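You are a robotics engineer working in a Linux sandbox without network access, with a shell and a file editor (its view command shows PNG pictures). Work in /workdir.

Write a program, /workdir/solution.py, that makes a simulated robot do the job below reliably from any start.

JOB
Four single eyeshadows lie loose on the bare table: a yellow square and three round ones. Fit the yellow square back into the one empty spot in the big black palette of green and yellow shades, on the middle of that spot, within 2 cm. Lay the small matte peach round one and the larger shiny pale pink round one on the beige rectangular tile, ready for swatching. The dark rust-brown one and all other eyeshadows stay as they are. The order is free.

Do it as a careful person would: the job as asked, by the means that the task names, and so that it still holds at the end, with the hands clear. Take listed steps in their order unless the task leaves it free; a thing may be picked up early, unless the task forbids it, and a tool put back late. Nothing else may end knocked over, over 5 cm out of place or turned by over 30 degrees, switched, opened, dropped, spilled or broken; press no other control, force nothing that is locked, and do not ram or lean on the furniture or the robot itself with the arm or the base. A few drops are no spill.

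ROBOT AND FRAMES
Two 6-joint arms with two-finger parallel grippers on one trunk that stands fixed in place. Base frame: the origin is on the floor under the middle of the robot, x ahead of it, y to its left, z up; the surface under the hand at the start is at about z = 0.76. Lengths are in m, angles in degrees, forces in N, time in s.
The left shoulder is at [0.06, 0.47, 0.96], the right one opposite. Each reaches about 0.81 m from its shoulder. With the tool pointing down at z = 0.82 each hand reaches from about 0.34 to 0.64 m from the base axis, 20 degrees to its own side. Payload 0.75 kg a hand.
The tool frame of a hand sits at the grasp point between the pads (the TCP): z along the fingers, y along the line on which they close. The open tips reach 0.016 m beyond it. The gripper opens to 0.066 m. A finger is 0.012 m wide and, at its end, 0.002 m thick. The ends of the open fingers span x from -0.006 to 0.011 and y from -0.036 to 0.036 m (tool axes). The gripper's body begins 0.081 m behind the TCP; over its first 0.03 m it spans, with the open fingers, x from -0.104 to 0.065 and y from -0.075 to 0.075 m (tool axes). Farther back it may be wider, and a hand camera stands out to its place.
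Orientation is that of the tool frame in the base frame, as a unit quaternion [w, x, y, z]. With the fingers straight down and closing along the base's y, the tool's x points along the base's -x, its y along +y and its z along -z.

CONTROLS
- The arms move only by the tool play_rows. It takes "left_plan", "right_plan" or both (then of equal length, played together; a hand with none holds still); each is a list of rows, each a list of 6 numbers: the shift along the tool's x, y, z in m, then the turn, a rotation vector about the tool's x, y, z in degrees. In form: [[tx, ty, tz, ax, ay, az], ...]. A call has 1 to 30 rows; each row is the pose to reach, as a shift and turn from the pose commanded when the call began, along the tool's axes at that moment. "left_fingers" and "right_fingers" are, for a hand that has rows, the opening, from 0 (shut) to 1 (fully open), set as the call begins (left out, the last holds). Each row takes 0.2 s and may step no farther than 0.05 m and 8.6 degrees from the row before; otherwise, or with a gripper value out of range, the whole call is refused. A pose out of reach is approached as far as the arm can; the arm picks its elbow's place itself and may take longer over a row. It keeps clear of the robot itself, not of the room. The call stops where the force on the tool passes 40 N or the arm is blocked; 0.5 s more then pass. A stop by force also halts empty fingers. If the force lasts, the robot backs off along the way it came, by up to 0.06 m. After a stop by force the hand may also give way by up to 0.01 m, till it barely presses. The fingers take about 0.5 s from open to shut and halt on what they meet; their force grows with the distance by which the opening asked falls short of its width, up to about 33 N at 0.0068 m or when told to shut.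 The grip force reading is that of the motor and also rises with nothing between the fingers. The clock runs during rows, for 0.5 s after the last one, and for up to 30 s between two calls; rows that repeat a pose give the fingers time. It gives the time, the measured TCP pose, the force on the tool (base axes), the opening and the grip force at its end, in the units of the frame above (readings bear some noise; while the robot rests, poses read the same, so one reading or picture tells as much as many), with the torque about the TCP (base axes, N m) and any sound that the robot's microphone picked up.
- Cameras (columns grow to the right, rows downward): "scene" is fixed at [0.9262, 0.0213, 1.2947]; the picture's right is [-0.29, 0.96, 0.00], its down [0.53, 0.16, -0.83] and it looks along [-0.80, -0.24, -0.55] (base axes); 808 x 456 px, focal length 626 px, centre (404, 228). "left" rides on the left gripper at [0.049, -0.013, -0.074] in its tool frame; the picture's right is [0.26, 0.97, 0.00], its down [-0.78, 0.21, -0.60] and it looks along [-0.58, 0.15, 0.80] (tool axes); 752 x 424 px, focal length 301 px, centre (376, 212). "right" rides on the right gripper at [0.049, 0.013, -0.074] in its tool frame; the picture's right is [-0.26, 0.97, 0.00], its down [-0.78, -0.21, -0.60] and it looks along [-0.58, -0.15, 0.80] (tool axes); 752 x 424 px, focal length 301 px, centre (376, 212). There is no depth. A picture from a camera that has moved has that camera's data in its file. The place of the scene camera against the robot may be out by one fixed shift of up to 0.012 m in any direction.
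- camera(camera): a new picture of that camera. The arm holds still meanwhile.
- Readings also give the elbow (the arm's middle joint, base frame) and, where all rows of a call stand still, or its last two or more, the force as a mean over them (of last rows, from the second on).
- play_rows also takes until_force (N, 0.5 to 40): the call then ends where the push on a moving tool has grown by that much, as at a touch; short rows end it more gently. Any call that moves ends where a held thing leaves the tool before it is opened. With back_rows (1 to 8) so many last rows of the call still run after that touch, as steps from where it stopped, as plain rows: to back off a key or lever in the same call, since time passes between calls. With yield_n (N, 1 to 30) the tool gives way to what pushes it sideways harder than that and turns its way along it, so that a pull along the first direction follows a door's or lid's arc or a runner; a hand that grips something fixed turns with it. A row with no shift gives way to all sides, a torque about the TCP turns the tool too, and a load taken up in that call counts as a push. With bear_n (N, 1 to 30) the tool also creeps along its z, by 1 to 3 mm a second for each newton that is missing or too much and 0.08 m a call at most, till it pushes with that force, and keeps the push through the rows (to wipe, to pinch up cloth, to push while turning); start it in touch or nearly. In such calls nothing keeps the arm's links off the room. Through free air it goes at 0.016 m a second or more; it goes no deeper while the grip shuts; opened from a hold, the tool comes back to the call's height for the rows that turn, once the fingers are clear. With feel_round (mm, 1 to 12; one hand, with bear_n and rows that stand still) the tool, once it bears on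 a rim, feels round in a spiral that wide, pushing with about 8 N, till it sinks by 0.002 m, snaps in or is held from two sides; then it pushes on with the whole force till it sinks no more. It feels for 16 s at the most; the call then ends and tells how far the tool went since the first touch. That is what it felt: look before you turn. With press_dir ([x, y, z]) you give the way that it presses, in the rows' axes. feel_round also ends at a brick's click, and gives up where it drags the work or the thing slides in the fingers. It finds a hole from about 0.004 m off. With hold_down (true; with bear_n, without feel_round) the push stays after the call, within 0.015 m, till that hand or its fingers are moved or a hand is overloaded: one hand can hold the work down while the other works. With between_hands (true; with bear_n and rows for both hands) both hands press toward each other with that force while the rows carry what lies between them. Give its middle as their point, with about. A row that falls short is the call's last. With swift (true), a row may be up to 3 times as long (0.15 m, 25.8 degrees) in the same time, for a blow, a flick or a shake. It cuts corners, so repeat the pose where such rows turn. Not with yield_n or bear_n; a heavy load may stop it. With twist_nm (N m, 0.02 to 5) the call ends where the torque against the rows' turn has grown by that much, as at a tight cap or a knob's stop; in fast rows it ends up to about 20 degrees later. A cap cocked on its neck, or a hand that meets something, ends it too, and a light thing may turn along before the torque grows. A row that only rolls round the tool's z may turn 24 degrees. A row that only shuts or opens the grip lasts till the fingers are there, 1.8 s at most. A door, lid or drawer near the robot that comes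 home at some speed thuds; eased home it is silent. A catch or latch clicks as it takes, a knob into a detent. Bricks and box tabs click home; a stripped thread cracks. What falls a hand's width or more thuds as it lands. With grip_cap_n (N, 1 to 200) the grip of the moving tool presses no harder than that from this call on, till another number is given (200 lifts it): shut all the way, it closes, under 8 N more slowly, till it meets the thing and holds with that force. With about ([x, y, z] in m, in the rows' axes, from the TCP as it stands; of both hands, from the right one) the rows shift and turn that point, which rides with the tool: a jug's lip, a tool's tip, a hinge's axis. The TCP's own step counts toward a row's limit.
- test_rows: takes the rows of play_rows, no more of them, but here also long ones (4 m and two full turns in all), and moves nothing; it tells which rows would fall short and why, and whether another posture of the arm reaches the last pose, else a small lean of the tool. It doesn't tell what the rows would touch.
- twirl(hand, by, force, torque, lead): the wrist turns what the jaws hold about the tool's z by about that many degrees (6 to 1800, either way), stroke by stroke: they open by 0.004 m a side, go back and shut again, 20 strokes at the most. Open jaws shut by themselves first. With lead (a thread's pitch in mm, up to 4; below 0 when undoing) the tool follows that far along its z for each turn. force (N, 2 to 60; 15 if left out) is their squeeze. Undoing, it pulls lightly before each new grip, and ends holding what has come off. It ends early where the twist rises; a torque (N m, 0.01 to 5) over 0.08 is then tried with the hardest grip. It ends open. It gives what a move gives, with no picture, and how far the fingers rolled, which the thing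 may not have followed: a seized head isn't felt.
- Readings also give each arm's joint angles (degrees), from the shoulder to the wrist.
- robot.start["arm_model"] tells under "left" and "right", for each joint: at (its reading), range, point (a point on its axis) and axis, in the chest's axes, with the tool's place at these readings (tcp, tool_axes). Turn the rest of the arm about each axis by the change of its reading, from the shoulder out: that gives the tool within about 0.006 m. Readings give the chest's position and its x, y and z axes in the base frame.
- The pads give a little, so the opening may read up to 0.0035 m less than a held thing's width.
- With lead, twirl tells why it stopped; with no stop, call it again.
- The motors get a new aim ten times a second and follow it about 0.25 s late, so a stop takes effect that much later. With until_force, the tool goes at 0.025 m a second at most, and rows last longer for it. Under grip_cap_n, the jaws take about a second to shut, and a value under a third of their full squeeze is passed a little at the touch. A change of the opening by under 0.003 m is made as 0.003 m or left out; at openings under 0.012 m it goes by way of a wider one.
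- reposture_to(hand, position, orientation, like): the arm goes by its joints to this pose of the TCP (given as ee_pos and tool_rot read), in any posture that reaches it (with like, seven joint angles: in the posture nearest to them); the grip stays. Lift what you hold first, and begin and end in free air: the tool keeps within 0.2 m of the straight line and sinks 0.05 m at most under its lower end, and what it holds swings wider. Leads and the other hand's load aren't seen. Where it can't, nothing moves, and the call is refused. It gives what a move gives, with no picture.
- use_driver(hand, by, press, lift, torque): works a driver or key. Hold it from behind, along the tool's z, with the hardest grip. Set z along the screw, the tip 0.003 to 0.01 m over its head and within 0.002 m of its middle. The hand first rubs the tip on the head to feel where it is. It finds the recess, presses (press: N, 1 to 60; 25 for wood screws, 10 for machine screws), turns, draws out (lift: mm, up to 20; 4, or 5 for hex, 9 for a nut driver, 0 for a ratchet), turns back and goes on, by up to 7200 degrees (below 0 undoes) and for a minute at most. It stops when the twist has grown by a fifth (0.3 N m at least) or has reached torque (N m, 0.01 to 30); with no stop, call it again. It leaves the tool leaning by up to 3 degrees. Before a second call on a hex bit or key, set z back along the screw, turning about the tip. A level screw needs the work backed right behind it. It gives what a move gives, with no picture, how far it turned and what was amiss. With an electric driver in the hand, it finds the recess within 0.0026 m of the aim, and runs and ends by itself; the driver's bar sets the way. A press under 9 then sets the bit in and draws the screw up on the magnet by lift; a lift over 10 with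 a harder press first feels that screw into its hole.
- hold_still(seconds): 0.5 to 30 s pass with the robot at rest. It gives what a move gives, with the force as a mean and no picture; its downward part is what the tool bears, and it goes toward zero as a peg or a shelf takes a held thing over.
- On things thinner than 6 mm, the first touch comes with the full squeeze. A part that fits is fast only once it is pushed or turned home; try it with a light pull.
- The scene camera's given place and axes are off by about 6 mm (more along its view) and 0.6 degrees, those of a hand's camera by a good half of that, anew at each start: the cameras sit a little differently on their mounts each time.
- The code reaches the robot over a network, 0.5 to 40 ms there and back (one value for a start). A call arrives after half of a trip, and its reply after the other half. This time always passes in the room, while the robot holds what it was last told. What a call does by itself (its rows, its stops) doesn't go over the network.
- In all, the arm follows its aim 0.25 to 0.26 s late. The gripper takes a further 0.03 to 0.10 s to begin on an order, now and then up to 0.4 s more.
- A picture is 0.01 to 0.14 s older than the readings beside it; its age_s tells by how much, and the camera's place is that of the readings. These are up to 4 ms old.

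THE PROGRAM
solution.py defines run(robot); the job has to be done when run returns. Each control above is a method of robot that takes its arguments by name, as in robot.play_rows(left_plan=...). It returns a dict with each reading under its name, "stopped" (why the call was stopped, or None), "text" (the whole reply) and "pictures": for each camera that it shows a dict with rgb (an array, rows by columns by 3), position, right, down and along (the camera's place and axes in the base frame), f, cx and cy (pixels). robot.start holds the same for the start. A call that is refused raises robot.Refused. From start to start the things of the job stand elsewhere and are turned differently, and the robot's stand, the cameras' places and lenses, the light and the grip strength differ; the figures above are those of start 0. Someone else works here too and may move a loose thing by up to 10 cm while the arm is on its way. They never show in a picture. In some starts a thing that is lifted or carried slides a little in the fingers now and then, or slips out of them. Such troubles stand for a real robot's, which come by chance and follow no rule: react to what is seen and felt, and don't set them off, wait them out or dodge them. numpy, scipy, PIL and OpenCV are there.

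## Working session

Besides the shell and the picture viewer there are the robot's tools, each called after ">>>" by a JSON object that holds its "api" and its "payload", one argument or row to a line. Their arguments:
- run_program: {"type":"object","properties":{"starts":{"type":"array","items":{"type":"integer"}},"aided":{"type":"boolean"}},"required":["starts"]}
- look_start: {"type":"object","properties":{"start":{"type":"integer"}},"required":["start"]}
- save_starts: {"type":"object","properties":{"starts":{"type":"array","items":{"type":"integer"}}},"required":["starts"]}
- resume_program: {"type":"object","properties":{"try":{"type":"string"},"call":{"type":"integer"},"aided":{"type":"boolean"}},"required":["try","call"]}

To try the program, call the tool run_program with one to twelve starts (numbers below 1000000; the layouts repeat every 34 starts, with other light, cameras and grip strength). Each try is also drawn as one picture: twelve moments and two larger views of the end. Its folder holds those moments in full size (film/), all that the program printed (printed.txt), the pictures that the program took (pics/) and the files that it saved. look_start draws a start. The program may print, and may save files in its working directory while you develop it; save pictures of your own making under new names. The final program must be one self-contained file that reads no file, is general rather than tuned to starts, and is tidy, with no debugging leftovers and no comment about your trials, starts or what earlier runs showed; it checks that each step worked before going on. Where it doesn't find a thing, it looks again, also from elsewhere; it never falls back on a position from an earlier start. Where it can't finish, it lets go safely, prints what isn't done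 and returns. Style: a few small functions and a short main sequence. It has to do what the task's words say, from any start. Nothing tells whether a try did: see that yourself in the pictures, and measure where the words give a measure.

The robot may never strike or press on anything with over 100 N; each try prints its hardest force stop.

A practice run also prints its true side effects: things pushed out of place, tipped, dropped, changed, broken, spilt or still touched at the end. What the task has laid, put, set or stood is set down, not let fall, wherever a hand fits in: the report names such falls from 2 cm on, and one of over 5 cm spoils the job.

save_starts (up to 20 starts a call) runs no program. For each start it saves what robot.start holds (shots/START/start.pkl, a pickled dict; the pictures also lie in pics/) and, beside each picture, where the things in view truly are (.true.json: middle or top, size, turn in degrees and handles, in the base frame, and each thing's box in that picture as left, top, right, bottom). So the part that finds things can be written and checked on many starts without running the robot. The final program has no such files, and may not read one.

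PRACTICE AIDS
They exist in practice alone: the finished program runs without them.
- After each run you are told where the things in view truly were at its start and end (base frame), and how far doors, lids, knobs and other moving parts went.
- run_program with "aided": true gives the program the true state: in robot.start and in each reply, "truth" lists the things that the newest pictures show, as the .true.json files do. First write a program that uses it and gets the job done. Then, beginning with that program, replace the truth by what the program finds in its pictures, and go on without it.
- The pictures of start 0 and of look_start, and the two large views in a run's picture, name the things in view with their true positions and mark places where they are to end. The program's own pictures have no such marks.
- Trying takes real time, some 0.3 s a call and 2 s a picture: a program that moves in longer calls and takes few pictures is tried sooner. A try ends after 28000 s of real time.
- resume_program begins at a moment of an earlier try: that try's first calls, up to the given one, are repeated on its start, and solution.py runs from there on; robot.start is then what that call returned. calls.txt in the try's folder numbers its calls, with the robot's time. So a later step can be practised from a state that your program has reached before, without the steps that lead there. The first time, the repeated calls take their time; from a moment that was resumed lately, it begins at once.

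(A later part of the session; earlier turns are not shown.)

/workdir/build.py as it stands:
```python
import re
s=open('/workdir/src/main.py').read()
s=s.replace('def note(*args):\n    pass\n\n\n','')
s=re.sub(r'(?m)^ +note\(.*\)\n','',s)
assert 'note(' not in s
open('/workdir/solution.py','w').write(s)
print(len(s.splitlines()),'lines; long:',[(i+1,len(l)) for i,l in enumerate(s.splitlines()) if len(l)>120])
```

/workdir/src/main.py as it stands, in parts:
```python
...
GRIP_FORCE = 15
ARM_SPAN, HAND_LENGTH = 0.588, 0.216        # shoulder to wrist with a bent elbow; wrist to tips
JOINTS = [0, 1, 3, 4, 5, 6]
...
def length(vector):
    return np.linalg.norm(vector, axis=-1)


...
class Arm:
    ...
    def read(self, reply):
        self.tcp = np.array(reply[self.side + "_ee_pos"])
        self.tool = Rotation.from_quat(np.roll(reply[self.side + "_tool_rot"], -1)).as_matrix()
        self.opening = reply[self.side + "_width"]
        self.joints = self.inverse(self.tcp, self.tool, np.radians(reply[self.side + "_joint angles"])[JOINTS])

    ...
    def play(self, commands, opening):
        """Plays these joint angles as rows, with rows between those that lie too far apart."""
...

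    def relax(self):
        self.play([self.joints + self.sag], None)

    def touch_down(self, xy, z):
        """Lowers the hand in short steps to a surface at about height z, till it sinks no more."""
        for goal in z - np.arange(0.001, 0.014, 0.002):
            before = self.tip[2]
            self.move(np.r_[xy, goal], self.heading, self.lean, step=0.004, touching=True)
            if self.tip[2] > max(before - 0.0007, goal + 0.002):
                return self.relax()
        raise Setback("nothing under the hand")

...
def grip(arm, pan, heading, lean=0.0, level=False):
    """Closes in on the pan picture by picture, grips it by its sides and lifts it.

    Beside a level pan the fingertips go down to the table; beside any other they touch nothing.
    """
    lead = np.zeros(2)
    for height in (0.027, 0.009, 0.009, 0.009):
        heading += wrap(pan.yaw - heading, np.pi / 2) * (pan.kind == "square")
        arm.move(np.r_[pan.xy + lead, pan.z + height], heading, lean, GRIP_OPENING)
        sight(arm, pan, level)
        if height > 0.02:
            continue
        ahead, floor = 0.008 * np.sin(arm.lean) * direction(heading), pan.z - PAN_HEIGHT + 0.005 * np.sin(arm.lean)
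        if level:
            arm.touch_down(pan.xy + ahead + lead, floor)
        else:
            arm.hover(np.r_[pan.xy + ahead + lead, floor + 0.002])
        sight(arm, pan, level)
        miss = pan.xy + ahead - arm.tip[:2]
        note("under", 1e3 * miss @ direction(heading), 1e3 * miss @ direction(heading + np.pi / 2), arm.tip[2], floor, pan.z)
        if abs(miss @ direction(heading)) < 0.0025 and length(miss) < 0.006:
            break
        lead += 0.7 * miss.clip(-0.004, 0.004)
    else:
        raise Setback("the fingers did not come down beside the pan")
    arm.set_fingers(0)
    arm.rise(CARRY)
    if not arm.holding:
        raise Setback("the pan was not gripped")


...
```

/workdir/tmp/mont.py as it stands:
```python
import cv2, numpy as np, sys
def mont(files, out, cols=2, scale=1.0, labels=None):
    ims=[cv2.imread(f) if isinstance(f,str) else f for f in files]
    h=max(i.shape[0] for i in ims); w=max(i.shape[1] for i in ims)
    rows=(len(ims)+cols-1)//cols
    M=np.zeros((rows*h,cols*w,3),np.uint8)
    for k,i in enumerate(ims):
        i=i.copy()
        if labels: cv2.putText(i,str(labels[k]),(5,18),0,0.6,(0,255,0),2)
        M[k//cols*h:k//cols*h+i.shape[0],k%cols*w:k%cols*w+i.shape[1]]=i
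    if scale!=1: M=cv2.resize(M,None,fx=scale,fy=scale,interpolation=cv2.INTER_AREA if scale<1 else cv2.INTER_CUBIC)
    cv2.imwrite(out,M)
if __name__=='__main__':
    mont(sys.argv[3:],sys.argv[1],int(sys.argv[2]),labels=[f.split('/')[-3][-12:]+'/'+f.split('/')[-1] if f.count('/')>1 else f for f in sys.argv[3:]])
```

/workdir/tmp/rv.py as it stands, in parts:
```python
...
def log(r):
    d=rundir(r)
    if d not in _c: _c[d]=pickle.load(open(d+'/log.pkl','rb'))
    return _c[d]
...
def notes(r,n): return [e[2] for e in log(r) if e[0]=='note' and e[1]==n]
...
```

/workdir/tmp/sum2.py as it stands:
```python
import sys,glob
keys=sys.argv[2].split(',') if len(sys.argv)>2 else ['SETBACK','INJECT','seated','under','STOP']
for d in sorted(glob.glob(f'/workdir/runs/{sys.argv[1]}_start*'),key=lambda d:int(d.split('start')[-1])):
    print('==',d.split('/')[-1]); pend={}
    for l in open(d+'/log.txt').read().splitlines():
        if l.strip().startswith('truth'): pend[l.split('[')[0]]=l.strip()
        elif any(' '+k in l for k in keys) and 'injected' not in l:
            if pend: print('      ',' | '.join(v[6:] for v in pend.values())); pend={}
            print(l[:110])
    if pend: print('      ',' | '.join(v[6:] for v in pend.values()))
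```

>>> {"api": "run_program", "payload": {
  "starts": [124,126,121,117],
  "aided": true
}}

```text
start 124: the program ran to its end; ended at 257 s after 180 calls; force stops 0; side effects: none; picture: runs/022_start124/film.png
truly, at the start (base frame, m): square light lemon matte eyeshadow middle [0.403, -0.238, 0.762], turned 71.0 degrees; gap among the yellow eyeshadows top [0.581, -0.3, 0.764], turned -90.0 degrees; round peach matte eyeshadow middle [0.469, 0.071, 0.762], turned -28.0 degrees; swatch tile middle [0.348, -0.141, 0.763], turned 111.0 degrees; round salmon metallic eyeshadow middle [0.391, -0.278, 0.762], turned 117.0 degrees; round olive shimmer eyeshadow middle [0.554, -0.403, 0.766], turned -90.0 degrees; round olive satin eyeshadow middle [0.557, -0.377, 0.766], turned -90.0 degrees; square fern green matte eyeshadow middle [0.553, -0.35, 0.766], turned -90.0 degrees; round jade satin eyeshadow middle [0.563, -0.323, 0.766], turned -90.0 degrees; round mustard satin eyeshadow middle [0.553, -0.299, 0.766], turned -90.0 degrees; round khaki glitter eyeshadow middle [0.581, -0.404, 0.766], turned -90.0 degrees; round leaf green satin eyeshadow middle [0.58, -0.35, 0.766], turned -90.0 degrees; round dusty rust matte eyeshadow middle [0.36, -0.21, 0.762], turned -90.0 degrees; square moss matte eyeshadow middle [0.587, -0.376, 0.766], turned -81.0 degrees; round chartreuse shimmer eyeshadow middle [0.553, -0.272, 0.766], turned -90.0 degrees; round jade satin eyeshadow middle [0.59, -0.323, 0.766], turned -90.0 degrees
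truly, at the end (base frame, m): square light lemon matte eyeshadow middle [0.58, -0.295, 0.766], turned 0.0 degrees; gap among the yellow eyeshadows top [0.581, -0.3, 0.764], turned -90.0 degrees; round peach matte eyeshadow middle [0.325, -0.137, 0.769], turned -55.0 degrees; swatch tile middle [0.349, -0.142, 0.763], turned 111.0 degrees; round salmon metallic eyeshadow middle [0.364, -0.135, 0.769], turned 125.0 degrees; recipe board middle [0.37, 0.53, 0.761], turned -90.0 degrees; release button of the pan lifter middle [0.565, -0.65, 0.88], slid to -0.0 (shut 0.0, open 0.01); rubber stamp middle [0.465, 0.48, 0.799], turned -90.0 degrees; magnetic pan lifter middle [0.565, -0.65, 0.822], turned -90.0 degrees; face cloth middle [0.377, -0.827, 0.763], its own corners [[0.274, -0.72, 0.763], [0.269, -0.924, 0.763], [0.474, -0.93, 0.763], [0.479, -0.727, 0.764]], 100% lying open; lifter stand middle [0.565, -0.65, 0.782], turned -90.0 degrees; nine-pan palette middle [0.585, -0.555, 0.765], turned 180.0 degrees; shader brush middle [0.575, -0.802, 0.784], turned 0.0 degrees; round olive shimmer eyeshadow middle [0.554, -0.403, 0.766], turned -90.0 degrees; brush rest middle [0.575, -0.815, 0.773], turned -90.0 degrees; blending brush middle [0.575, -0.828, 0.784], turned 0.0 degrees
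truly, parts that move: release button of the pan lifter slides from 0 (shut) to 10 (open) mm: -0 at the start, -0 to -0 on the way, -0 at the end; nine-pan palette spine turns from 0 (shut) to 90 (open) degrees: -0 at the start, -0 to -0 on the way, -0 at the end
Setback: the pan is not where it was
Setback: stopped in row 5 (left hand): the held thing left the tool; the commanded pose is now the measured one
Setback: stopped in row 5 (right hand): the held thing left the tool; the commanded pose is now the measured one
Done.

start 126: the program ran to its end; ended at 168 s after 122 calls; force stops 0; side effects: none; picture: runs/022_start126/film.png
truly, at the start (base frame, m): square light lemon matte eyeshadow middle [0.416, -0.405, 0.762], turned 74.0 degrees; gap among the yellow eyeshadows top [0.531, -0.3, 0.764], turned -90.0 degrees; round peach matte eyeshadow middle [0.325, 0.056, 0.762], turned 97.0 degrees; swatch tile middle [0.418, -0.124, 0.763], turned -176.0 degrees; round salmon metallic eyeshadow middle [0.381, -0.252, 0.762], turned 47.0 degrees; round dusty rust matte eyeshadow middle [0.31, -0.21, 0.762], turned -90.0 degrees; round scarlet matte eyeshadow middle [0.521, -0.024, 0.779], turned -90.0 degrees; square brick satin eyeshadow middle [0.521, -0.05, 0.776], turned -91.0 degrees; round apricot matte eyeshadow middle [0.527, 0.005, 0.782], turned -90.0 degrees; round apricot satin eyeshadow middle [0.523, 0.034, 0.785], turned -90.0 degrees; square dusty raspberry satin eyeshadow middle [0.524, 0.07, 0.788], turned -90.0 degrees; square rosewood shimmer eyeshadow middle [0.549, -0.025, 0.779], turned -91.0 degrees; round brick satin eyeshadow middle [0.547, -0.052, 0.776], turned -90.0 degrees; square apricot matte eyeshadow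 middle [0.557, 0.001, 0.782], turned -91.0 degrees; round deep watermelon pink matte eyeshadow middle [0.557, 0.035, 0.785], turned -90.0 degrees; round burgundy metallic eyeshadow middle [0.551, 0.07, 0.788], turned -90.0 degrees
truly, at the end (base frame, m): square light lemon matte eyeshadow middle [0.53, -0.296, 0.766], turned 88.0 degrees; gap among the yellow eyeshadows top [0.531, -0.3, 0.764], turned -90.0 degrees; round peach matte eyeshadow middle [0.42, -0.144, 0.769], turned 82.0 degrees; swatch tile middle [0.418, -0.124, 0.763], turned -176.0 degrees; round salmon metallic eyeshadow middle [0.421, -0.1, 0.769], turned 58.0 degrees; release button of the pan lifter middle [0.515, -0.65, 0.88], slid to -0.0 (shut 0.0, open 0.01); rubber stamp middle [0.415, 0.48, 0.799], turned -90.0 degrees; magnetic pan lifter middle [0.515, -0.65, 0.822], turned -90.0 degrees; lifter stand middle [0.515, -0.65, 0.782], turned -90.0 degrees; face cloth middle [0.327, -0.827, 0.763], its own corners [[0.224, -0.72, 0.763], [0.219, -0.924, 0.763], [0.424, -0.93, 0.763], [0.429, -0.727, 0.764]], 100% lying open; nine-pan palette middle [0.535, -0.555, 0.765], turned 180.0 degrees; shader brush middle [0.525, -0.802, 0.784], turned 0.0 degrees; kitchen scale middle [0.59, 0.535, 0.769], turned -90.0 degrees; brush rest middle [0.525, -0.815, 0.773], turned -90.0 degrees; round olive shimmer eyeshadow middle [0.504, -0.403, 0.766], turned -90.0 degrees; nine-pan palette spine middle [0.595, -0.555, 0.761], turned to -0.0 degrees (shut 0.0, open 90.0)
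truly, parts that move: nine-pan palette spine turns from 0 (shut) to 90 (open) degrees: -0 at the start, -0 to -0 on the way, -0 at the end; release button of the pan lifter slides from 0 (shut) to 10 (open) mm: -0 at the start, -0 to -0 on the way, -0 at the end
Setback: the pan is not where it was
Done.

start 121: the program ran to its end; ended at 177 s after 118 calls; force stops 0; side effects: none; picture: runs/022_start121/film.png
truly, at the start (base frame, m): square light lemon matte eyeshadow middle [0.404, -0.248, 0.762], turned 163.0 degrees; gap among the yellow eyeshadows top [0.531, -0.3, 0.764], turned -90.0 degrees; round peach matte eyeshadow middle [0.3, 0.038, 0.762], turned 146.0 degrees; swatch tile middle [0.311, -0.093, 0.763], turned 61.0 degrees; round salmon metallic eyeshadow middle [0.405, -0.383, 0.762], turned -175.0 degrees; round dusty rust matte eyeshadow middle [0.31, -0.21, 0.762], turned -90.0 degrees; round scarlet matte eyeshadow middle [0.521, -0.023, 0.779], turned -90.0 degrees; square brick satin eyeshadow middle [0.521, -0.05, 0.776], turned -91.0 degrees; round apricot satin eyeshadow middle [0.523, 0.034, 0.785], turned -90.0 degrees; round apricot matte eyeshadow middle [0.527, 0.005, 0.782], turned -90.0 degrees; square dusty raspberry satin eyeshadow middle [0.524, 0.07, 0.788], turned -90.0 degrees; square rosewood shimmer eyeshadow middle [0.549, -0.025, 0.779], turned -91.0 degrees; round brick satin eyeshadow middle [0.547, -0.052, 0.776], turned -90.0 degrees; square apricot matte eyeshadow middle [0.557, 0.001, 0.782], turned -91.0 degrees; round deep watermelon pink matte eyeshadow middle [0.557, 0.036, 0.785], turned -90.0 degrees; round burgundy metallic eyeshadow middle [0.551, 0.07, 0.788], turned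 -90.0 degrees
truly, at the end (base frame, m): square light lemon matte eyeshadow middle [0.531, -0.295, 0.766], turned 90.0 degrees; gap among the yellow eyeshadows top [0.531, -0.3, 0.764], turned -90.0 degrees; round peach matte eyeshadow middle [0.331, -0.102, 0.769], turned 142.0 degrees; swatch tile middle [0.312, -0.094, 0.763], turned 61.0 degrees; round salmon metallic eyeshadow middle [0.296, -0.083, 0.769], turned -130.0 degrees; release button of the pan lifter middle [0.515, -0.65, 0.88], slid to -0.0 (shut 0.0, open 0.01); magnetic pan lifter middle [0.515, -0.65, 0.822], turned -90.0 degrees; rubber stamp middle [0.415, 0.48, 0.799], turned -90.0 degrees; lifter stand middle [0.515, -0.65, 0.782], turned -90.0 degrees; face cloth middle [0.327, -0.827, 0.763], its own corners [[0.224, -0.72, 0.763], [0.219, -0.924, 0.763], [0.424, -0.93, 0.763], [0.43, -0.727, 0.764]], 100% lying open; nine-pan palette middle [0.535, -0.555, 0.765], turned -180.0 degrees; shader brush middle [0.525, -0.802, 0.784], turned 0.0 degrees; kitchen scale middle [0.59, 0.535, 0.769], turned -90.0 degrees; round olive shimmer eyeshadow middle [0.504, -0.403, 0.766], turned -90.0 degrees; nine-pan palette spine middle [0.595, -0.555, 0.761], turned to -0.0 degrees (shut 0.0, open 90.0); brush rest middle [0.525, -0.815, 0.773], turned -90.0 degrees
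truly, parts that move: nine-pan palette spine turns from 0 (shut) to 90 (open) degrees: -0 at the start, -0 to -0 on the way, -0 at the end; release button of the pan lifter slides from 0 (shut) to 10 (open) mm: -0 at the start, -0 to -0 on the way, -0 at the end
Setback: stopped in row 4 (right hand): the held thing left the tool; the commanded pose is now the measured one
Done.

start 117: the program ran to its end; ended at 152 s after 107 calls; force stops 0; side effects: none; picture: runs/022_start117/film.png
truly, at the start (base frame, m): square light lemon matte eyeshadow middle [0.364, -0.297, 0.762], turned 144.0 degrees; gap among the yellow eyeshadows top [0.531, -0.3, 0.764], turned -90.0 degrees; round peach matte eyeshadow middle [0.353, -0.01, 0.762], turned -16.0 degrees; swatch tile middle [0.334, -0.129, 0.763], turned -166.0 degrees; round salmon metallic eyeshadow middle [0.362, -0.257, 0.762], turned -135.0 degrees; round scarlet matte eyeshadow middle [0.521, -0.023, 0.779], turned -90.0 degrees; round apricot satin eyeshadow middle [0.523, 0.034, 0.785], turned -90.0 degrees; round apricot matte eyeshadow middle [0.527, 0.005, 0.782], turned -90.0 degrees; square brick satin eyeshadow middle [0.521, -0.05, 0.776], turned -91.0 degrees; square dusty raspberry satin eyeshadow middle [0.524, 0.07, 0.788], turned -90.0 degrees; square rosewood shimmer eyeshadow middle [0.549, -0.025, 0.779], turned -91.0 degrees; round brick satin eyeshadow middle [0.547, -0.052, 0.776], turned -90.0 degrees; square apricot matte eyeshadow middle [0.557, 0.001, 0.782], turned -91.0 degrees; round deep watermelon pink matte eyeshadow middle [0.557, 0.036, 0.785], turned -90.0 degrees; round burgundy metallic eyeshadow middle [0.551, 0.07, 0.788], turned -90.0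 degrees; round dusty rust matte eyeshadow middle [0.31, -0.21, 0.762], turned -90.0 degrees
truly, at the end (base frame, m): square light lemon matte eyeshadow middle [0.531, -0.295, 0.766], turned 88.0 degrees; gap among the yellow eyeshadows top [0.531, -0.3, 0.764], turned -90.0 degrees; round peach matte eyeshadow middle [0.327, -0.153, 0.769], turned -22.0 degrees; swatch tile middle [0.334, -0.129, 0.763], turned -166.0 degrees; round salmon metallic eyeshadow middle [0.33, -0.111, 0.769], turned -117.0 degrees; release button of the pan lifter middle [0.515, -0.65, 0.88], slid to -0.0 (shut 0.0, open 0.01); recipe board middle [0.32, 0.53, 0.761], turned -90.0 degrees; magnetic pan lifter middle [0.515, -0.65, 0.822], turned -90.0 degrees; rubber stamp middle [0.415, 0.48, 0.799], turned -90.0 degrees; lifter stand middle [0.515, -0.65, 0.782], turned -90.0 degrees; face cloth middle [0.327, -0.827, 0.763], its own corners [[0.224, -0.72, 0.763], [0.219, -0.924, 0.763], [0.424, -0.93, 0.763], [0.43, -0.727, 0.764]], 100% lying open; kitchen scale tare button middle [0.504, 0.48, 0.779], slid to -0.0 (shut 0.0, open 0.002); nine-pan palette middle [0.535, -0.555, 0.765], turned -180.0 degrees; shader brush middle [0.525, -0.802, 0.784], turned 0.0 degrees; kitchen scale middle [0.59, 0.535, 0.769], turned -90.0 degrees; brush rest middle [0.525, -0.815, 0.773], turned -90.0 degrees
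truly, parts that move: kitchen scale tare button slides from 0 (shut) to 2 (open) mm: -0 at the start, -0 to -0 on the way, -0 at the end; nine-pan palette spine turns from 0 (shut) to 90 (open) degrees: -0 at the start, -0 to -0 on the way, -0 at the end; release button of the pan lifter slides from 0 (shut) to 10 (open) mm: -0 at the start, -0 to -0 on the way, -0 at the end
Done.
```

```bash
cd /workdir && sed -n 56,72p runs/021_start124/calls.txt | cut -c1-120; grep "move left" runs/022_start124/log.txt | cut -c1-150 | head -24; for s in 124 121; do grep -B9 "STOP" runs/022_start$s/log.txt | grep -v "trace\|look\| fit " | cut -c1-150; done; python tmp/sum2.py 022 under | grep -v "^   "
```

```text
56 74.8 s play_rows
57 75.9 s play_rows
58 79.8 s play_rows
59 79.8 s camera
60 85.8 s play_rows
61 85.8 s camera
62 87.4 s play_rows
63 87.4 s camera
64 90.3 s play_rows
65 90.3 s camera
66 92.2 s play_rows
67 92.2 s camera
68 93.6 s play_rows
69 93.6 s camera
70 95.7 s play_rows
71 96.7 s play_rows
72 97.6 s play_rows
  2    7.7 move left [0.32 0.62 0.98] [0. 0.] err [-3.8371 -3.944  -6.6906] w 0.0660 F [-10.3, -7.6, -5.6]
 75  104.1 move left [ 0.3428 -0.1092  0.845 ] [-63.9898  18.    ] err [-0.5969 -2.0036  6.0403] w 0.0660 F [-14.1, 30.3, -1.8]
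 77  105.8 move left [ 0.3287 -0.0995  0.845 ] [-64.7551  14.    ] err [-1.1404 -0.976   1.4824] w 0.0660 F [-13.3, 29.0, -2.5]
 79  108.8 move left [0.478 0.08  0.83 ] [-43.029   0.   ] err [-0.0875 -0.5426  2.4006] w 0.0660 F [-17.9, 16.2, -0.6]
 81  110.7 move left [0.4692 0.072  0.7905] [-43.029   0.   ] err [-0.3048 -3.1015  0.6396] w 0.0460 F [-19.4, 18.8, 2.8]
 83  112.2 move left [0.4706 0.0722 0.7725] [-43.029   0.   ] err [ 0.9262 -1.9686  1.6658] w 0.0421 F [-22.1, 20.2, 2.2]
 85  114.3 move left [0.4707 0.0729 0.759 ] [-43.029   0.   ] err [ 2.0735 -2.4638  2.148 ] w 0.0421 F [-20.0, 18.1, 3.5]
 86  115.4 move left [0.4707 0.0729 0.757 ] [-43.029   0.   ] err [ 0.0652 -0.7817  2.5467] w 0.0421 F [11.8, -11.9, 5.6]
 87  116.5 move left [0.4707 0.0729 0.755 ] [-43.029   0.   ] err [ 0.0067 -0.8639  4.5466] w 0.0421 F [-13.3, 13.7, 9.1]
 91  121.0 move left [0.4717 0.0713 0.786 ] [-43.029   0.   ] err [-0.6911  0.6129 -2.2347] w 0.0250 F [-3.5, 4.2, -8.8]
 92  121.9 move left [0.471  0.0719 0.786 ] [-43.029   0.   ] err [ 0.4548 -0.3305 -2.636 ] w 0.0250 F [27.3, -25.4, -5.2]
 94  125.7 move left [0.3769 0.0361 0.82  ] [-64.9364   0.    ] err [-0.6196  2.1091  0.764 ] w 0.0419 F [-0.2, -0.4, -7.9]
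 95  130.0 move left [0.32 0.62 0.98] [0. 0.] err [-2.2309  0.163  -7.0302] w 0.0658 F [-10.5, -8.1, -5.7]
100  143.1 move left [0.4295 0.061  0.83  ] [-47.92   0.  ] err [-0.6713 -2.5922  7.0662] w 0.0658 F [-18.6, 21.2, -1.3]
102  145.1 move left [0.4225 0.0527 0.7905] [-47.92   0.  ] err [ 0.0586 -2.7231  3.2297] w 0.0432 F [5.1, -3.5, 4.1]
104  146.6 move left [0.4225 0.053  0.7725] [-47.92   0.  ] err [ 1.4098 -1.5223  3.6796] w 0.0432 F [3.6, -4.5, 5.0]
106  148.9 move left [0.4227 0.0528 0.759 ] [-47.92   0.  ] err [ 1.225  -1.2549  2.2103] w 0.0432 F [-17.3, 19.5, 3.0]
107  150.0 move left [0.4227 0.0528 0.757 ] [-47.92   0.  ] err [ 0.8019 -1.7825  2.9105] w 0.0429 F [16.7, -19.3, 2.7]
108  151.1 move left [0.4227 0.0528 0.755 ] [-47.92   0.  ] err [ 0.8446 -1.6672  4.9105] w 0.0432 F [-4.3, 5.4, 8.4]
112  156.1 move left [0.4231 0.0513 0.786 ] [-47.92   0.  ] err [-0.5853  0.978  -1.7599] w 0.0250 F [-1.8, 1.8, -9.1]
113  157.0 move left [0.4225 0.0522 0.786 ] [-47.92   0.  ] err [ 0.0615 -1.1993 -0.7603] w 0.0250 F [15.0, -17.2, -5.9]
114  159.1 move left [0.28  0.    0.786] [-64.9364   0.    ] err [ 0.3915 -0.5115  0.7398] w 0.0250 F [11.0, -22.2, -4.1]
116  160.4 move left [ 0.34  -0.01   0.786] [-59.7614   0.    ] err [-0.2127  1.4593  3.2403] w 0.0250 F [-9.4, 14.5, 2.2]
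118  162.8 move left [ 0.34  -0.01   0.759] [-59.7614   0.    ] err [ 1.2067 -0.9186  2.3399] w 0.0250 F [1.9, -3.2, 5.1]
 89  117.2 under -0.4997 0.0938 0.7615 0.7600 0.7635
           truth  peach matte [0.469, 0.07, 0.762] -28.0
 90  120.1 fingers left 0 0.0250 F [14.1, -12.9, 0.3]
           truth  peach matte [0.469, 0.071, 0.784] -28.0
 91  121.0 move left [0.4717 0.0713 0.786 ] [-43.029   0.   ] err [-0.6911  0.6129 -2.2347] w 0.0250 F [-3.5, 4.2, -8.8]
 92  121.9 move left [0.471  0.0719 0.786 ] [-43.029   0.   ] err [ 0.4548 -0.3305 -2.636 ] w 0.0250 F [27.3, -25.4, -5.2]
 93  124.4 STOP stopped in row 5 (left hand): the held thing left the tool; the commanded pose is now the measured one clock: 124.4 | left_ee_pos: [0.
--
135  187.0 move right [ 0.3407 -0.0056  0.757 ] [58.4992  0.    ] err [ 0.8963 -1.425   2.8421] w 0.0419 F [-7.0, -10.0, 12.9]
137  187.7 under 0.7570 1.7351 0.7603 0.7600 0.7635
           truth  peach matte [0.342, -0.013, 0.762] -43.0
138  190.6 fingers right 0 0.0250 F [-6.0, -9.4, 0.1]
           truth  peach matte [0.343, -0.015, 0.784] -43.0
139  191.7 move right [ 0.3428 -0.0069  0.786 ] [58.4992  0.    ] err [ 0.7523 -1.4158 -2.9593] w 0.0250 F [13.2, 19.3, -6.5]
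140  194.2 STOP stopped in row 5 (right hand): the held thing left the tool; the commanded pose is now the measured one clock: 194.2 | left_ee_pos: [0
 72  102.1 move right [0.2993 0.0487 0.759 ] [65.1517  0.    ] err [-0.5229 -1.2702  0.4526] w 0.0418 F [2.3, 11.9, 14.8]
 73  103.1 move right [0.2993 0.0487 0.757 ] [65.1517  0.    ] err [0.1242 0.0379 2.2518] w 0.0418 F [3.0, 8.3, 7.5]
 75  103.8 under -0.3274 0.4097 0.7598 0.7600 0.7635
 76  106.9 STOP stopped in row 4 (right hand): the held thing left the tool; the commanded pose is now the measured one clock: 106.9 | left_ee_pos: [0
== 022_start117
 18   27.8 under -4.0321 1.3127 0.7605 0.7600 0.7635
 24   33.3 under 0.5011 -0.1336 0.7611 0.7600 0.7635
 54   69.9 under 0.1740 0.2319 0.7603 0.7600 0.7635
 81  104.6 under -0.9278 0.7767 0.7620 0.7600 0.7635
== 022_start121
 17   27.9 under 0.7971 1.2573 0.7607 0.7600 0.7635
 47   67.3 under -0.3622 -1.0525 0.7591 0.7600 0.7635
 75  103.8 under -0.3274 0.4097 0.7598 0.7600 0.7635
 91  128.0 under -0.1118 1.0969 0.7602 0.7600 0.7635
== 022_start124
 17   26.7 under 0.0128 0.6256 0.7609 0.7600 0.7635
 58   78.5 under -0.9439 0.5053 0.7590 0.7600 0.7635
 89  117.2 under -0.4997 0.0938 0.7615 0.7600 0.7635
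110  151.9 under -1.2705 0.5076 0.7601 0.7600 0.7635
137  187.7 under 0.7570 1.7351 0.7603 0.7600 0.7635
155  213.3 under -2.4459 -0.8304 0.7607 0.7600 0.7635
== 022_start126
 28   40.5 under -0.4594 0.1040 0.7601 0.7600 0.7635
 55   74.0 under -0.4311 0.3711 0.7599 0.7600 0.7635
 82  107.4 under 3.2267 1.4267 0.7607 0.7602 0.7635
 89  114.0 under -3.5863 -0.3713 0.7607 0.7602 0.7635
 95  119.3 under -1.7623 -1.0240 0.7600 0.7601 0.7635
```

```bash
cd /workdir && grep -n -i "stop" runs/021_start124/calls.txt | head; awk '($1>=66 && $1<=77) || $1=="truth"' runs/022_start121/log.txt | grep -v " trace" | tail -22 | cut -c1-330; cat > tmp/relax.py <<'EOF'
import sys; sys.path[:0]=['/workdir/tmp','/workdir/src']
from rv import *
for d in sorted(glob.glob(f'/workdir/runs/{sys.argv[1]}_start*')):
    L=log(d); calls={e[1]:e for e in L if e[0]!='note'}
    for e in L:
        if e[0]=='note' and e[2][0]=='under':
            n=e[1]; side='left' if 'left_plan' in calls[n-1][2] else 'right'
            P=lambda k: np.array(calls[k][3][side+'_ee_pos'])*1e3
            Fz=lambda k: calls[k][3][side+'_ft_force'][2]
            fit=[q for q in notes(d,n) if q[0]=='fit'][0]
            print(d[-12:],n,side[0],'last step dz %.1f'%(P(n-2)-P(n-3))[2],'relax',np.round(P(n-1)-P(n-2),1),'Fz',Fz(n-2),Fz(n-1),'corr %.1f'%(1e3*fit[3][2]),'z %.1f'%(1e3*(e[2][3]-e[2][4])),'close',np.round(P(n+1)-P(n-1),1),calls[n+1][3][side+'_width'],(calls[n+1][3]['stopped'] or '')[:20])
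EOF
python tmp/relax.py 02[02]
```

```text
 70   99.9 move right [0.3    0.0489 0.7725] [65.1517  0.    ] err [-2.6846 -0.4207 -1.2703] w 0.0418 F [1.8, 3.7, 5.1]
 71   99.9 look right view [-3.     -2.4     0.0168]
 71   99.9 fit [0.3    0.0489 0.7635] [[0.2993 0.0487 0.    ]] [-0.003   0.007  -0.0001]
 72  102.1 move right [0.2993 0.0487 0.759 ] [65.1517  0.    ] err [-0.5229 -1.2702  0.4526] w 0.0418 F [2.3, 11.9, 14.8]
 73  103.1 move right [0.2993 0.0487 0.757 ] [65.1517  0.    ] err [0.1242 0.0379 2.2518] w 0.0418 F [3.0, 8.3, 7.5]
 75  103.8 look right view [-3.     -2.4     0.0187]
 75  103.8 fit [0.2993 0.0487 0.7635] [[0.2992 0.0487 0.    ]] [0.     0.0042 0.0005]
 75  103.8 under -0.3274 0.4097 0.7598 0.7600 0.7635
 76  106.9 STOP stopped in row 4 (right hand): the held thing left the tool; the commanded pose is now the measured one clock: 106.9 | left_ee_pos: [0.3182, 0.6229, 0.9879] | left_tool_rot: [-0.002, 0.001, 1.0, -0.016] | left_ft_force: [-0.7, 0.0, 0.0] | left_mean force: [-0.37, -0.36, 0.01] | left_ft_torque: [-0.02, -0.02, -0.0
           truth  peach matte [0.301, 0.038, 0.762] 153.0
 76  106.9 SETBACK stopped in row 4 (right hand): the held thing left the tool; the commanded pose is now the measured one
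 77  108.3 move right [0.3    0.0504 0.82  ] [65.1517  0.    ] err [-2.1299  2.2447  3.707 ] w 0.0422 F [7.6, 14.9, -5.6]
           truth  peach matte [0.302, 0.037, 0.762] 153.0
           truth  peach matte [0.301, 0.037, 0.787] 153.0
           truth  peach matte [0.368, -0.041, 0.785] 148.0
           truth  peach matte [0.329, -0.099, 0.786] 142.0
           truth  peach matte [0.329, -0.103, 0.78] 142.0
           truth  peach matte [0.33, -0.101, 0.77] 142.0
           truth  peach matte [0.33, -0.101, 0.769] 142.0
           truth  peach matte [0.331, -0.102, 0.769] 142.0
           truth swatch tile [0.312, -0.094, 0.763] 61.0
           truth mon metallic [0.296, -0.083, 0.769] -130.0
020_start107 17 r last step dz 0.0 relax [ 0.  -0.1  0.2] Fz 15.0 -2.7 corr -0.2 z -0.3 close [ 0.2 -0.1  0.6] 0.0248 
020_start107 45 r last step dz 0.0 relax [-0.1 -0.1  0.2] Fz 10.8 -1.9 corr 0.4 z -0.6 close [ 0.2 -0.9  0.3] 0.0248 
020_start107 73 l last step dz 0.0 relax [-0.4 -0.1  0.2] Fz 11.0 -2.6 corr 0.2 z -0.8 close [-0.1 -0.3  0.2] 0.0248 
020_start110 17 r last step dz -0.1 relax [-0.6 -0.3  0.3] Fz 22.1 -4.5 corr -0.3 z -0.3 close [0.1 0.5 0.3] 0.0251 
020_start110 44 r last step dz -0.1 relax [ 0.  -0.1  0.1] Fz 13.4 -2.2 corr -0.6 z -1.0 close [-0.1 -0.1  0.6] 0.0249 
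020_start110 72 r last step dz -0.3 relax [0.4 0.  0.5] Fz 4.7 -0.4 corr -0.2 z -0.6 close [ 0.1  0.1 -0.1] 0.0249 
020_start112 17 r last step dz 0.0 relax [-0.1 -0.1  0.2] Fz 26.1 -1.0 corr -0.2 z 0.5 close [0.2 0.3 0.2] 0.0251 
020_start112 45 r last step dz -0.1 relax [-0.3 -0.4  0.3] Fz 16.9 -0.9 corr 0.1 z 0.1 close [0.4 0.9 0.7] 0.0249 
020_start112 71 r last step dz -0.1 relax [0.  0.1 0.1] Fz 13.0 1.1 corr -0.1 z 0.1 close [ 0.9 -0.5  0. ] 0.0249 
020_start113 17 r last step dz 0.0 relax [-0.2  0.   0.2] Fz 18.6 -3.2 corr -0.3 z 0.1 close [0.2 0.1 0.1] 0.0251 
020_start113 45 r last step dz -0.5 relax [-1.  -1.4  0.1] Fz 10.6 -5.3 corr 0.5 z -0.1 close [ 0.6 -0.2  0.4] 0.0249 
020_start113 72 r last step dz 0.0 relax [ 0.3 -0.7  0.3] Fz 11.7 0.8 corr 0.3 z 0.4 close [0.4 0.2 0.1] 0.0249 
020_start114 28 r last step dz -0.2 relax [-0.1 -0.1  0.1] Fz 17.5 -2.6 corr 0.1 z -0.1 close [ 0.5 -0.9  0. ] 0.0249 
020_start114 54 r last step dz 0.0 relax [-0.5  0.2  0.2] Fz 17.6 -3.3 corr 0.2 z -1.0 close [0.7 1.1 0.6] 0.0249 
020_start114 72 r last step dz -0.1 relax [-0.2  0.   0.1] Fz 20.3 -1.6 corr 0.2 z -1.2 close [ 0.6 -0.2  0.5] 0.0249 
020_start114 100 l last step dz 0.0 relax [ 0.5 -0.3  0.5] Fz 11.5 -1.1 corr -0.1 z 0.5 close [-0.1 -1.5  0.1] 0.0249 
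020_start114 125 r last step dz -0.1 relax [-0.1 -0.1  0.2] Fz 11.2 -2.2 corr 0.3 z -0.7 close [-0.2  0.1  0.4] 0.0249 
020_start115 28 r last step dz -0.1 relax [-0.3 -0.2  0.1] Fz 24.3 -2.1 corr -0.0 z 0.3 close [0.2 0.1 0.2] 0.025 
020_start115 53 r last step dz 0.0 relax [0.  0.1 0.1] Fz 15.4 -1.9 corr 0.3 z -1.0 close [0.4 0.1 0.2] 0.0248 
020_start115 79 r last step dz -0.1 relax [-0.1 -0.3  0.1] Fz 11.2 -0.6 corr -0.2 z -0.5 close [ 0.7 -0.3  0.3] 0.0248 
022_start117 18 r last step dz -0.1 relax [0.  0.4 0.4] Fz 20.2 -3.1 corr -0.3 z 0.5 close [-4.4 -2.9 12.7] 0.0418 
022_start117 24 r last step dz -0.1 relax [0.5 0.3 0.9] Fz 17.2 -2.3 corr 0.1 z 1.1 close [1.5 0.5 0.7] 0.0248 
022_start117 54 r last step dz -0.1 relax [-0.5 -0.4  0.2] Fz 14.9 -1.8 corr 0.1 z 0.3 close [0.1 0.  0.2] 0.0248 
022_start117 81 r last step dz -0.1 relax [0.2 0.3 1.4] Fz 8.8 -0.3 corr 0.2 z 2.0 close [0.3 0.3 0.1] 0.0248 
022_start121 17 r last step dz -0.1 relax [-0.1  0.   0.3] Fz 12.0 -2.9 corr 0.1 z 0.7 close [0.1 0.8 0.1] 0.0252 
022_start121 47 r last step dz -0.1 relax [-0.2  0.1  0.4] Fz 17.9 1.4 corr 0.1 z -0.9 close [0.4 1.2 0.5] 0.0248 
022_start121 75 r last step dz -0.2 relax [0.3 0.1 0.1] Fz 7.5 1.5 corr 0.5 z -0.2 close [0.3 1.5 3.4] 0.0003 stopped in row 4 (ri
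022_start121 91 r last step dz -0.4 relax [-0.2 -1.1  0.2] Fz 4.5 -3.0 corr 0.1 z 0.2 close [-0.1 -0.3  0. ] 0.0248 
022_start124 17 r last step dz -0.1 relax [-0.4  0.   0.2] Fz 14.9 -2.2 corr 0.4 z 0.9 close [-0.1 -0.8  0.2] 0.025 
022_start124 58 r last step dz 0.0 relax [-0.1  0.   0.2] Fz 19.8 -4.1 corr 0.3 z -1.0 close [-0.3  0.   0.3] 0.025 
022_start124 89 l last step dz 0.0 relax [ 0.1 -0.1  1.6] Fz 9.1 -0.8 corr 0.3 z 1.5 close [ 0.8 -0.6 -0.2] 0.025 
022_start124 110 l last step dz 0.0 relax [-0.5  0.5  0.3] Fz 8.4 -0.9 corr -0.1 z 0.1 close [ 0.  -0.5  0.7] 0.025 
022_start124 137 r last step dz 0.0 relax [0.1 0.  0.1] Fz 12.9 -1.2 corr 0.4 z 0.3 close [1.  0.1 0.6] 0.025 
022_start124 155 r last step dz -0.1 relax [-0.2  0.1  0.1] Fz 11.3 -2.3 corr 0.0 z 0.7 close [0.1 0.4 0.5] 0.025 
022_start126 28 r last step dz -0.1 relax [-0.2 -0.3  0.3] Fz 19.9 1.5 corr -0.2 z 0.1 close [0.  0.1 0.2] 0.0251 
022_start126 55 r last step dz -0.1 relax [-0.2  0.1  0.1] Fz 17.2 0.7 corr 0.5 z -0.1 close [ 1.  -0.2  0.2] 0.0249 
022_start126 82 r last step dz 0.0 relax [ 0.2 -0.2  0.1] Fz 6.3 0.2 corr -0.5 z 0.5 close [ 0.1  2.  10.5] 0.0418 
022_start126 89 r last step dz -0.1 relax [ 0.  -0.2  0.2] Fz 7.5 -0.6 corr -0.6 z 0.6 close [-1.1 -6.3 11.7] 0.0418 
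022_start126 95 r last step dz 0.1 relax [0.1 0.  0. ] Fz 5.1 0.9 corr -0.2 z -0.0 close [ 1.  -1.8  0.3] 0.0247 
```

```bash
cd /workdir && python - <<'EOF'
s=open('src/main.py').read()
def rep(a,b):
    global s
    assert s.count(a)==1,(s.count(a),a)
    s=s.replace(a,b)
rep('''    def relax(self):
        self.play([self.joints + self.sag], None)
''','''    def relax(self, part):
        """Takes back this part of the push with which the hand came here."""
        self.play([self.command + part * (self.joints + self.sag - self.command)], None)
''')
rep('return self.relax()','return self.relax(0.3)')
rep('        self.relax()\n','        self.relax(1.0)\n')
rep('ARM_SPAN, HAND_LENGTH = 0.588,','ARM_SPAN, HAND_LENGTH = 0.582,')
rep('''    for height in (0.027, 0.009, 0.009, 0.009):
''','''    for height, tolerance in ((0.027, None), (0.009, 0.0025), (0.009, 0.003), (0.009, 0.004)):
''')
rep('''        if height > 0.02:
            continue
''','''        if tolerance is None:
            continue
''')
rep('< 0.0025 and length(miss) < 0.006:','< tolerance and length(miss) < 0.006:')
rep('lead += 0.7 * miss','lead += 0.5 * miss')
open('src/main.py','w').write(s)
EOF
python build.py; cat src/main.py src/debug.py > solution.py
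```

```text
1056 lines; long: []
```

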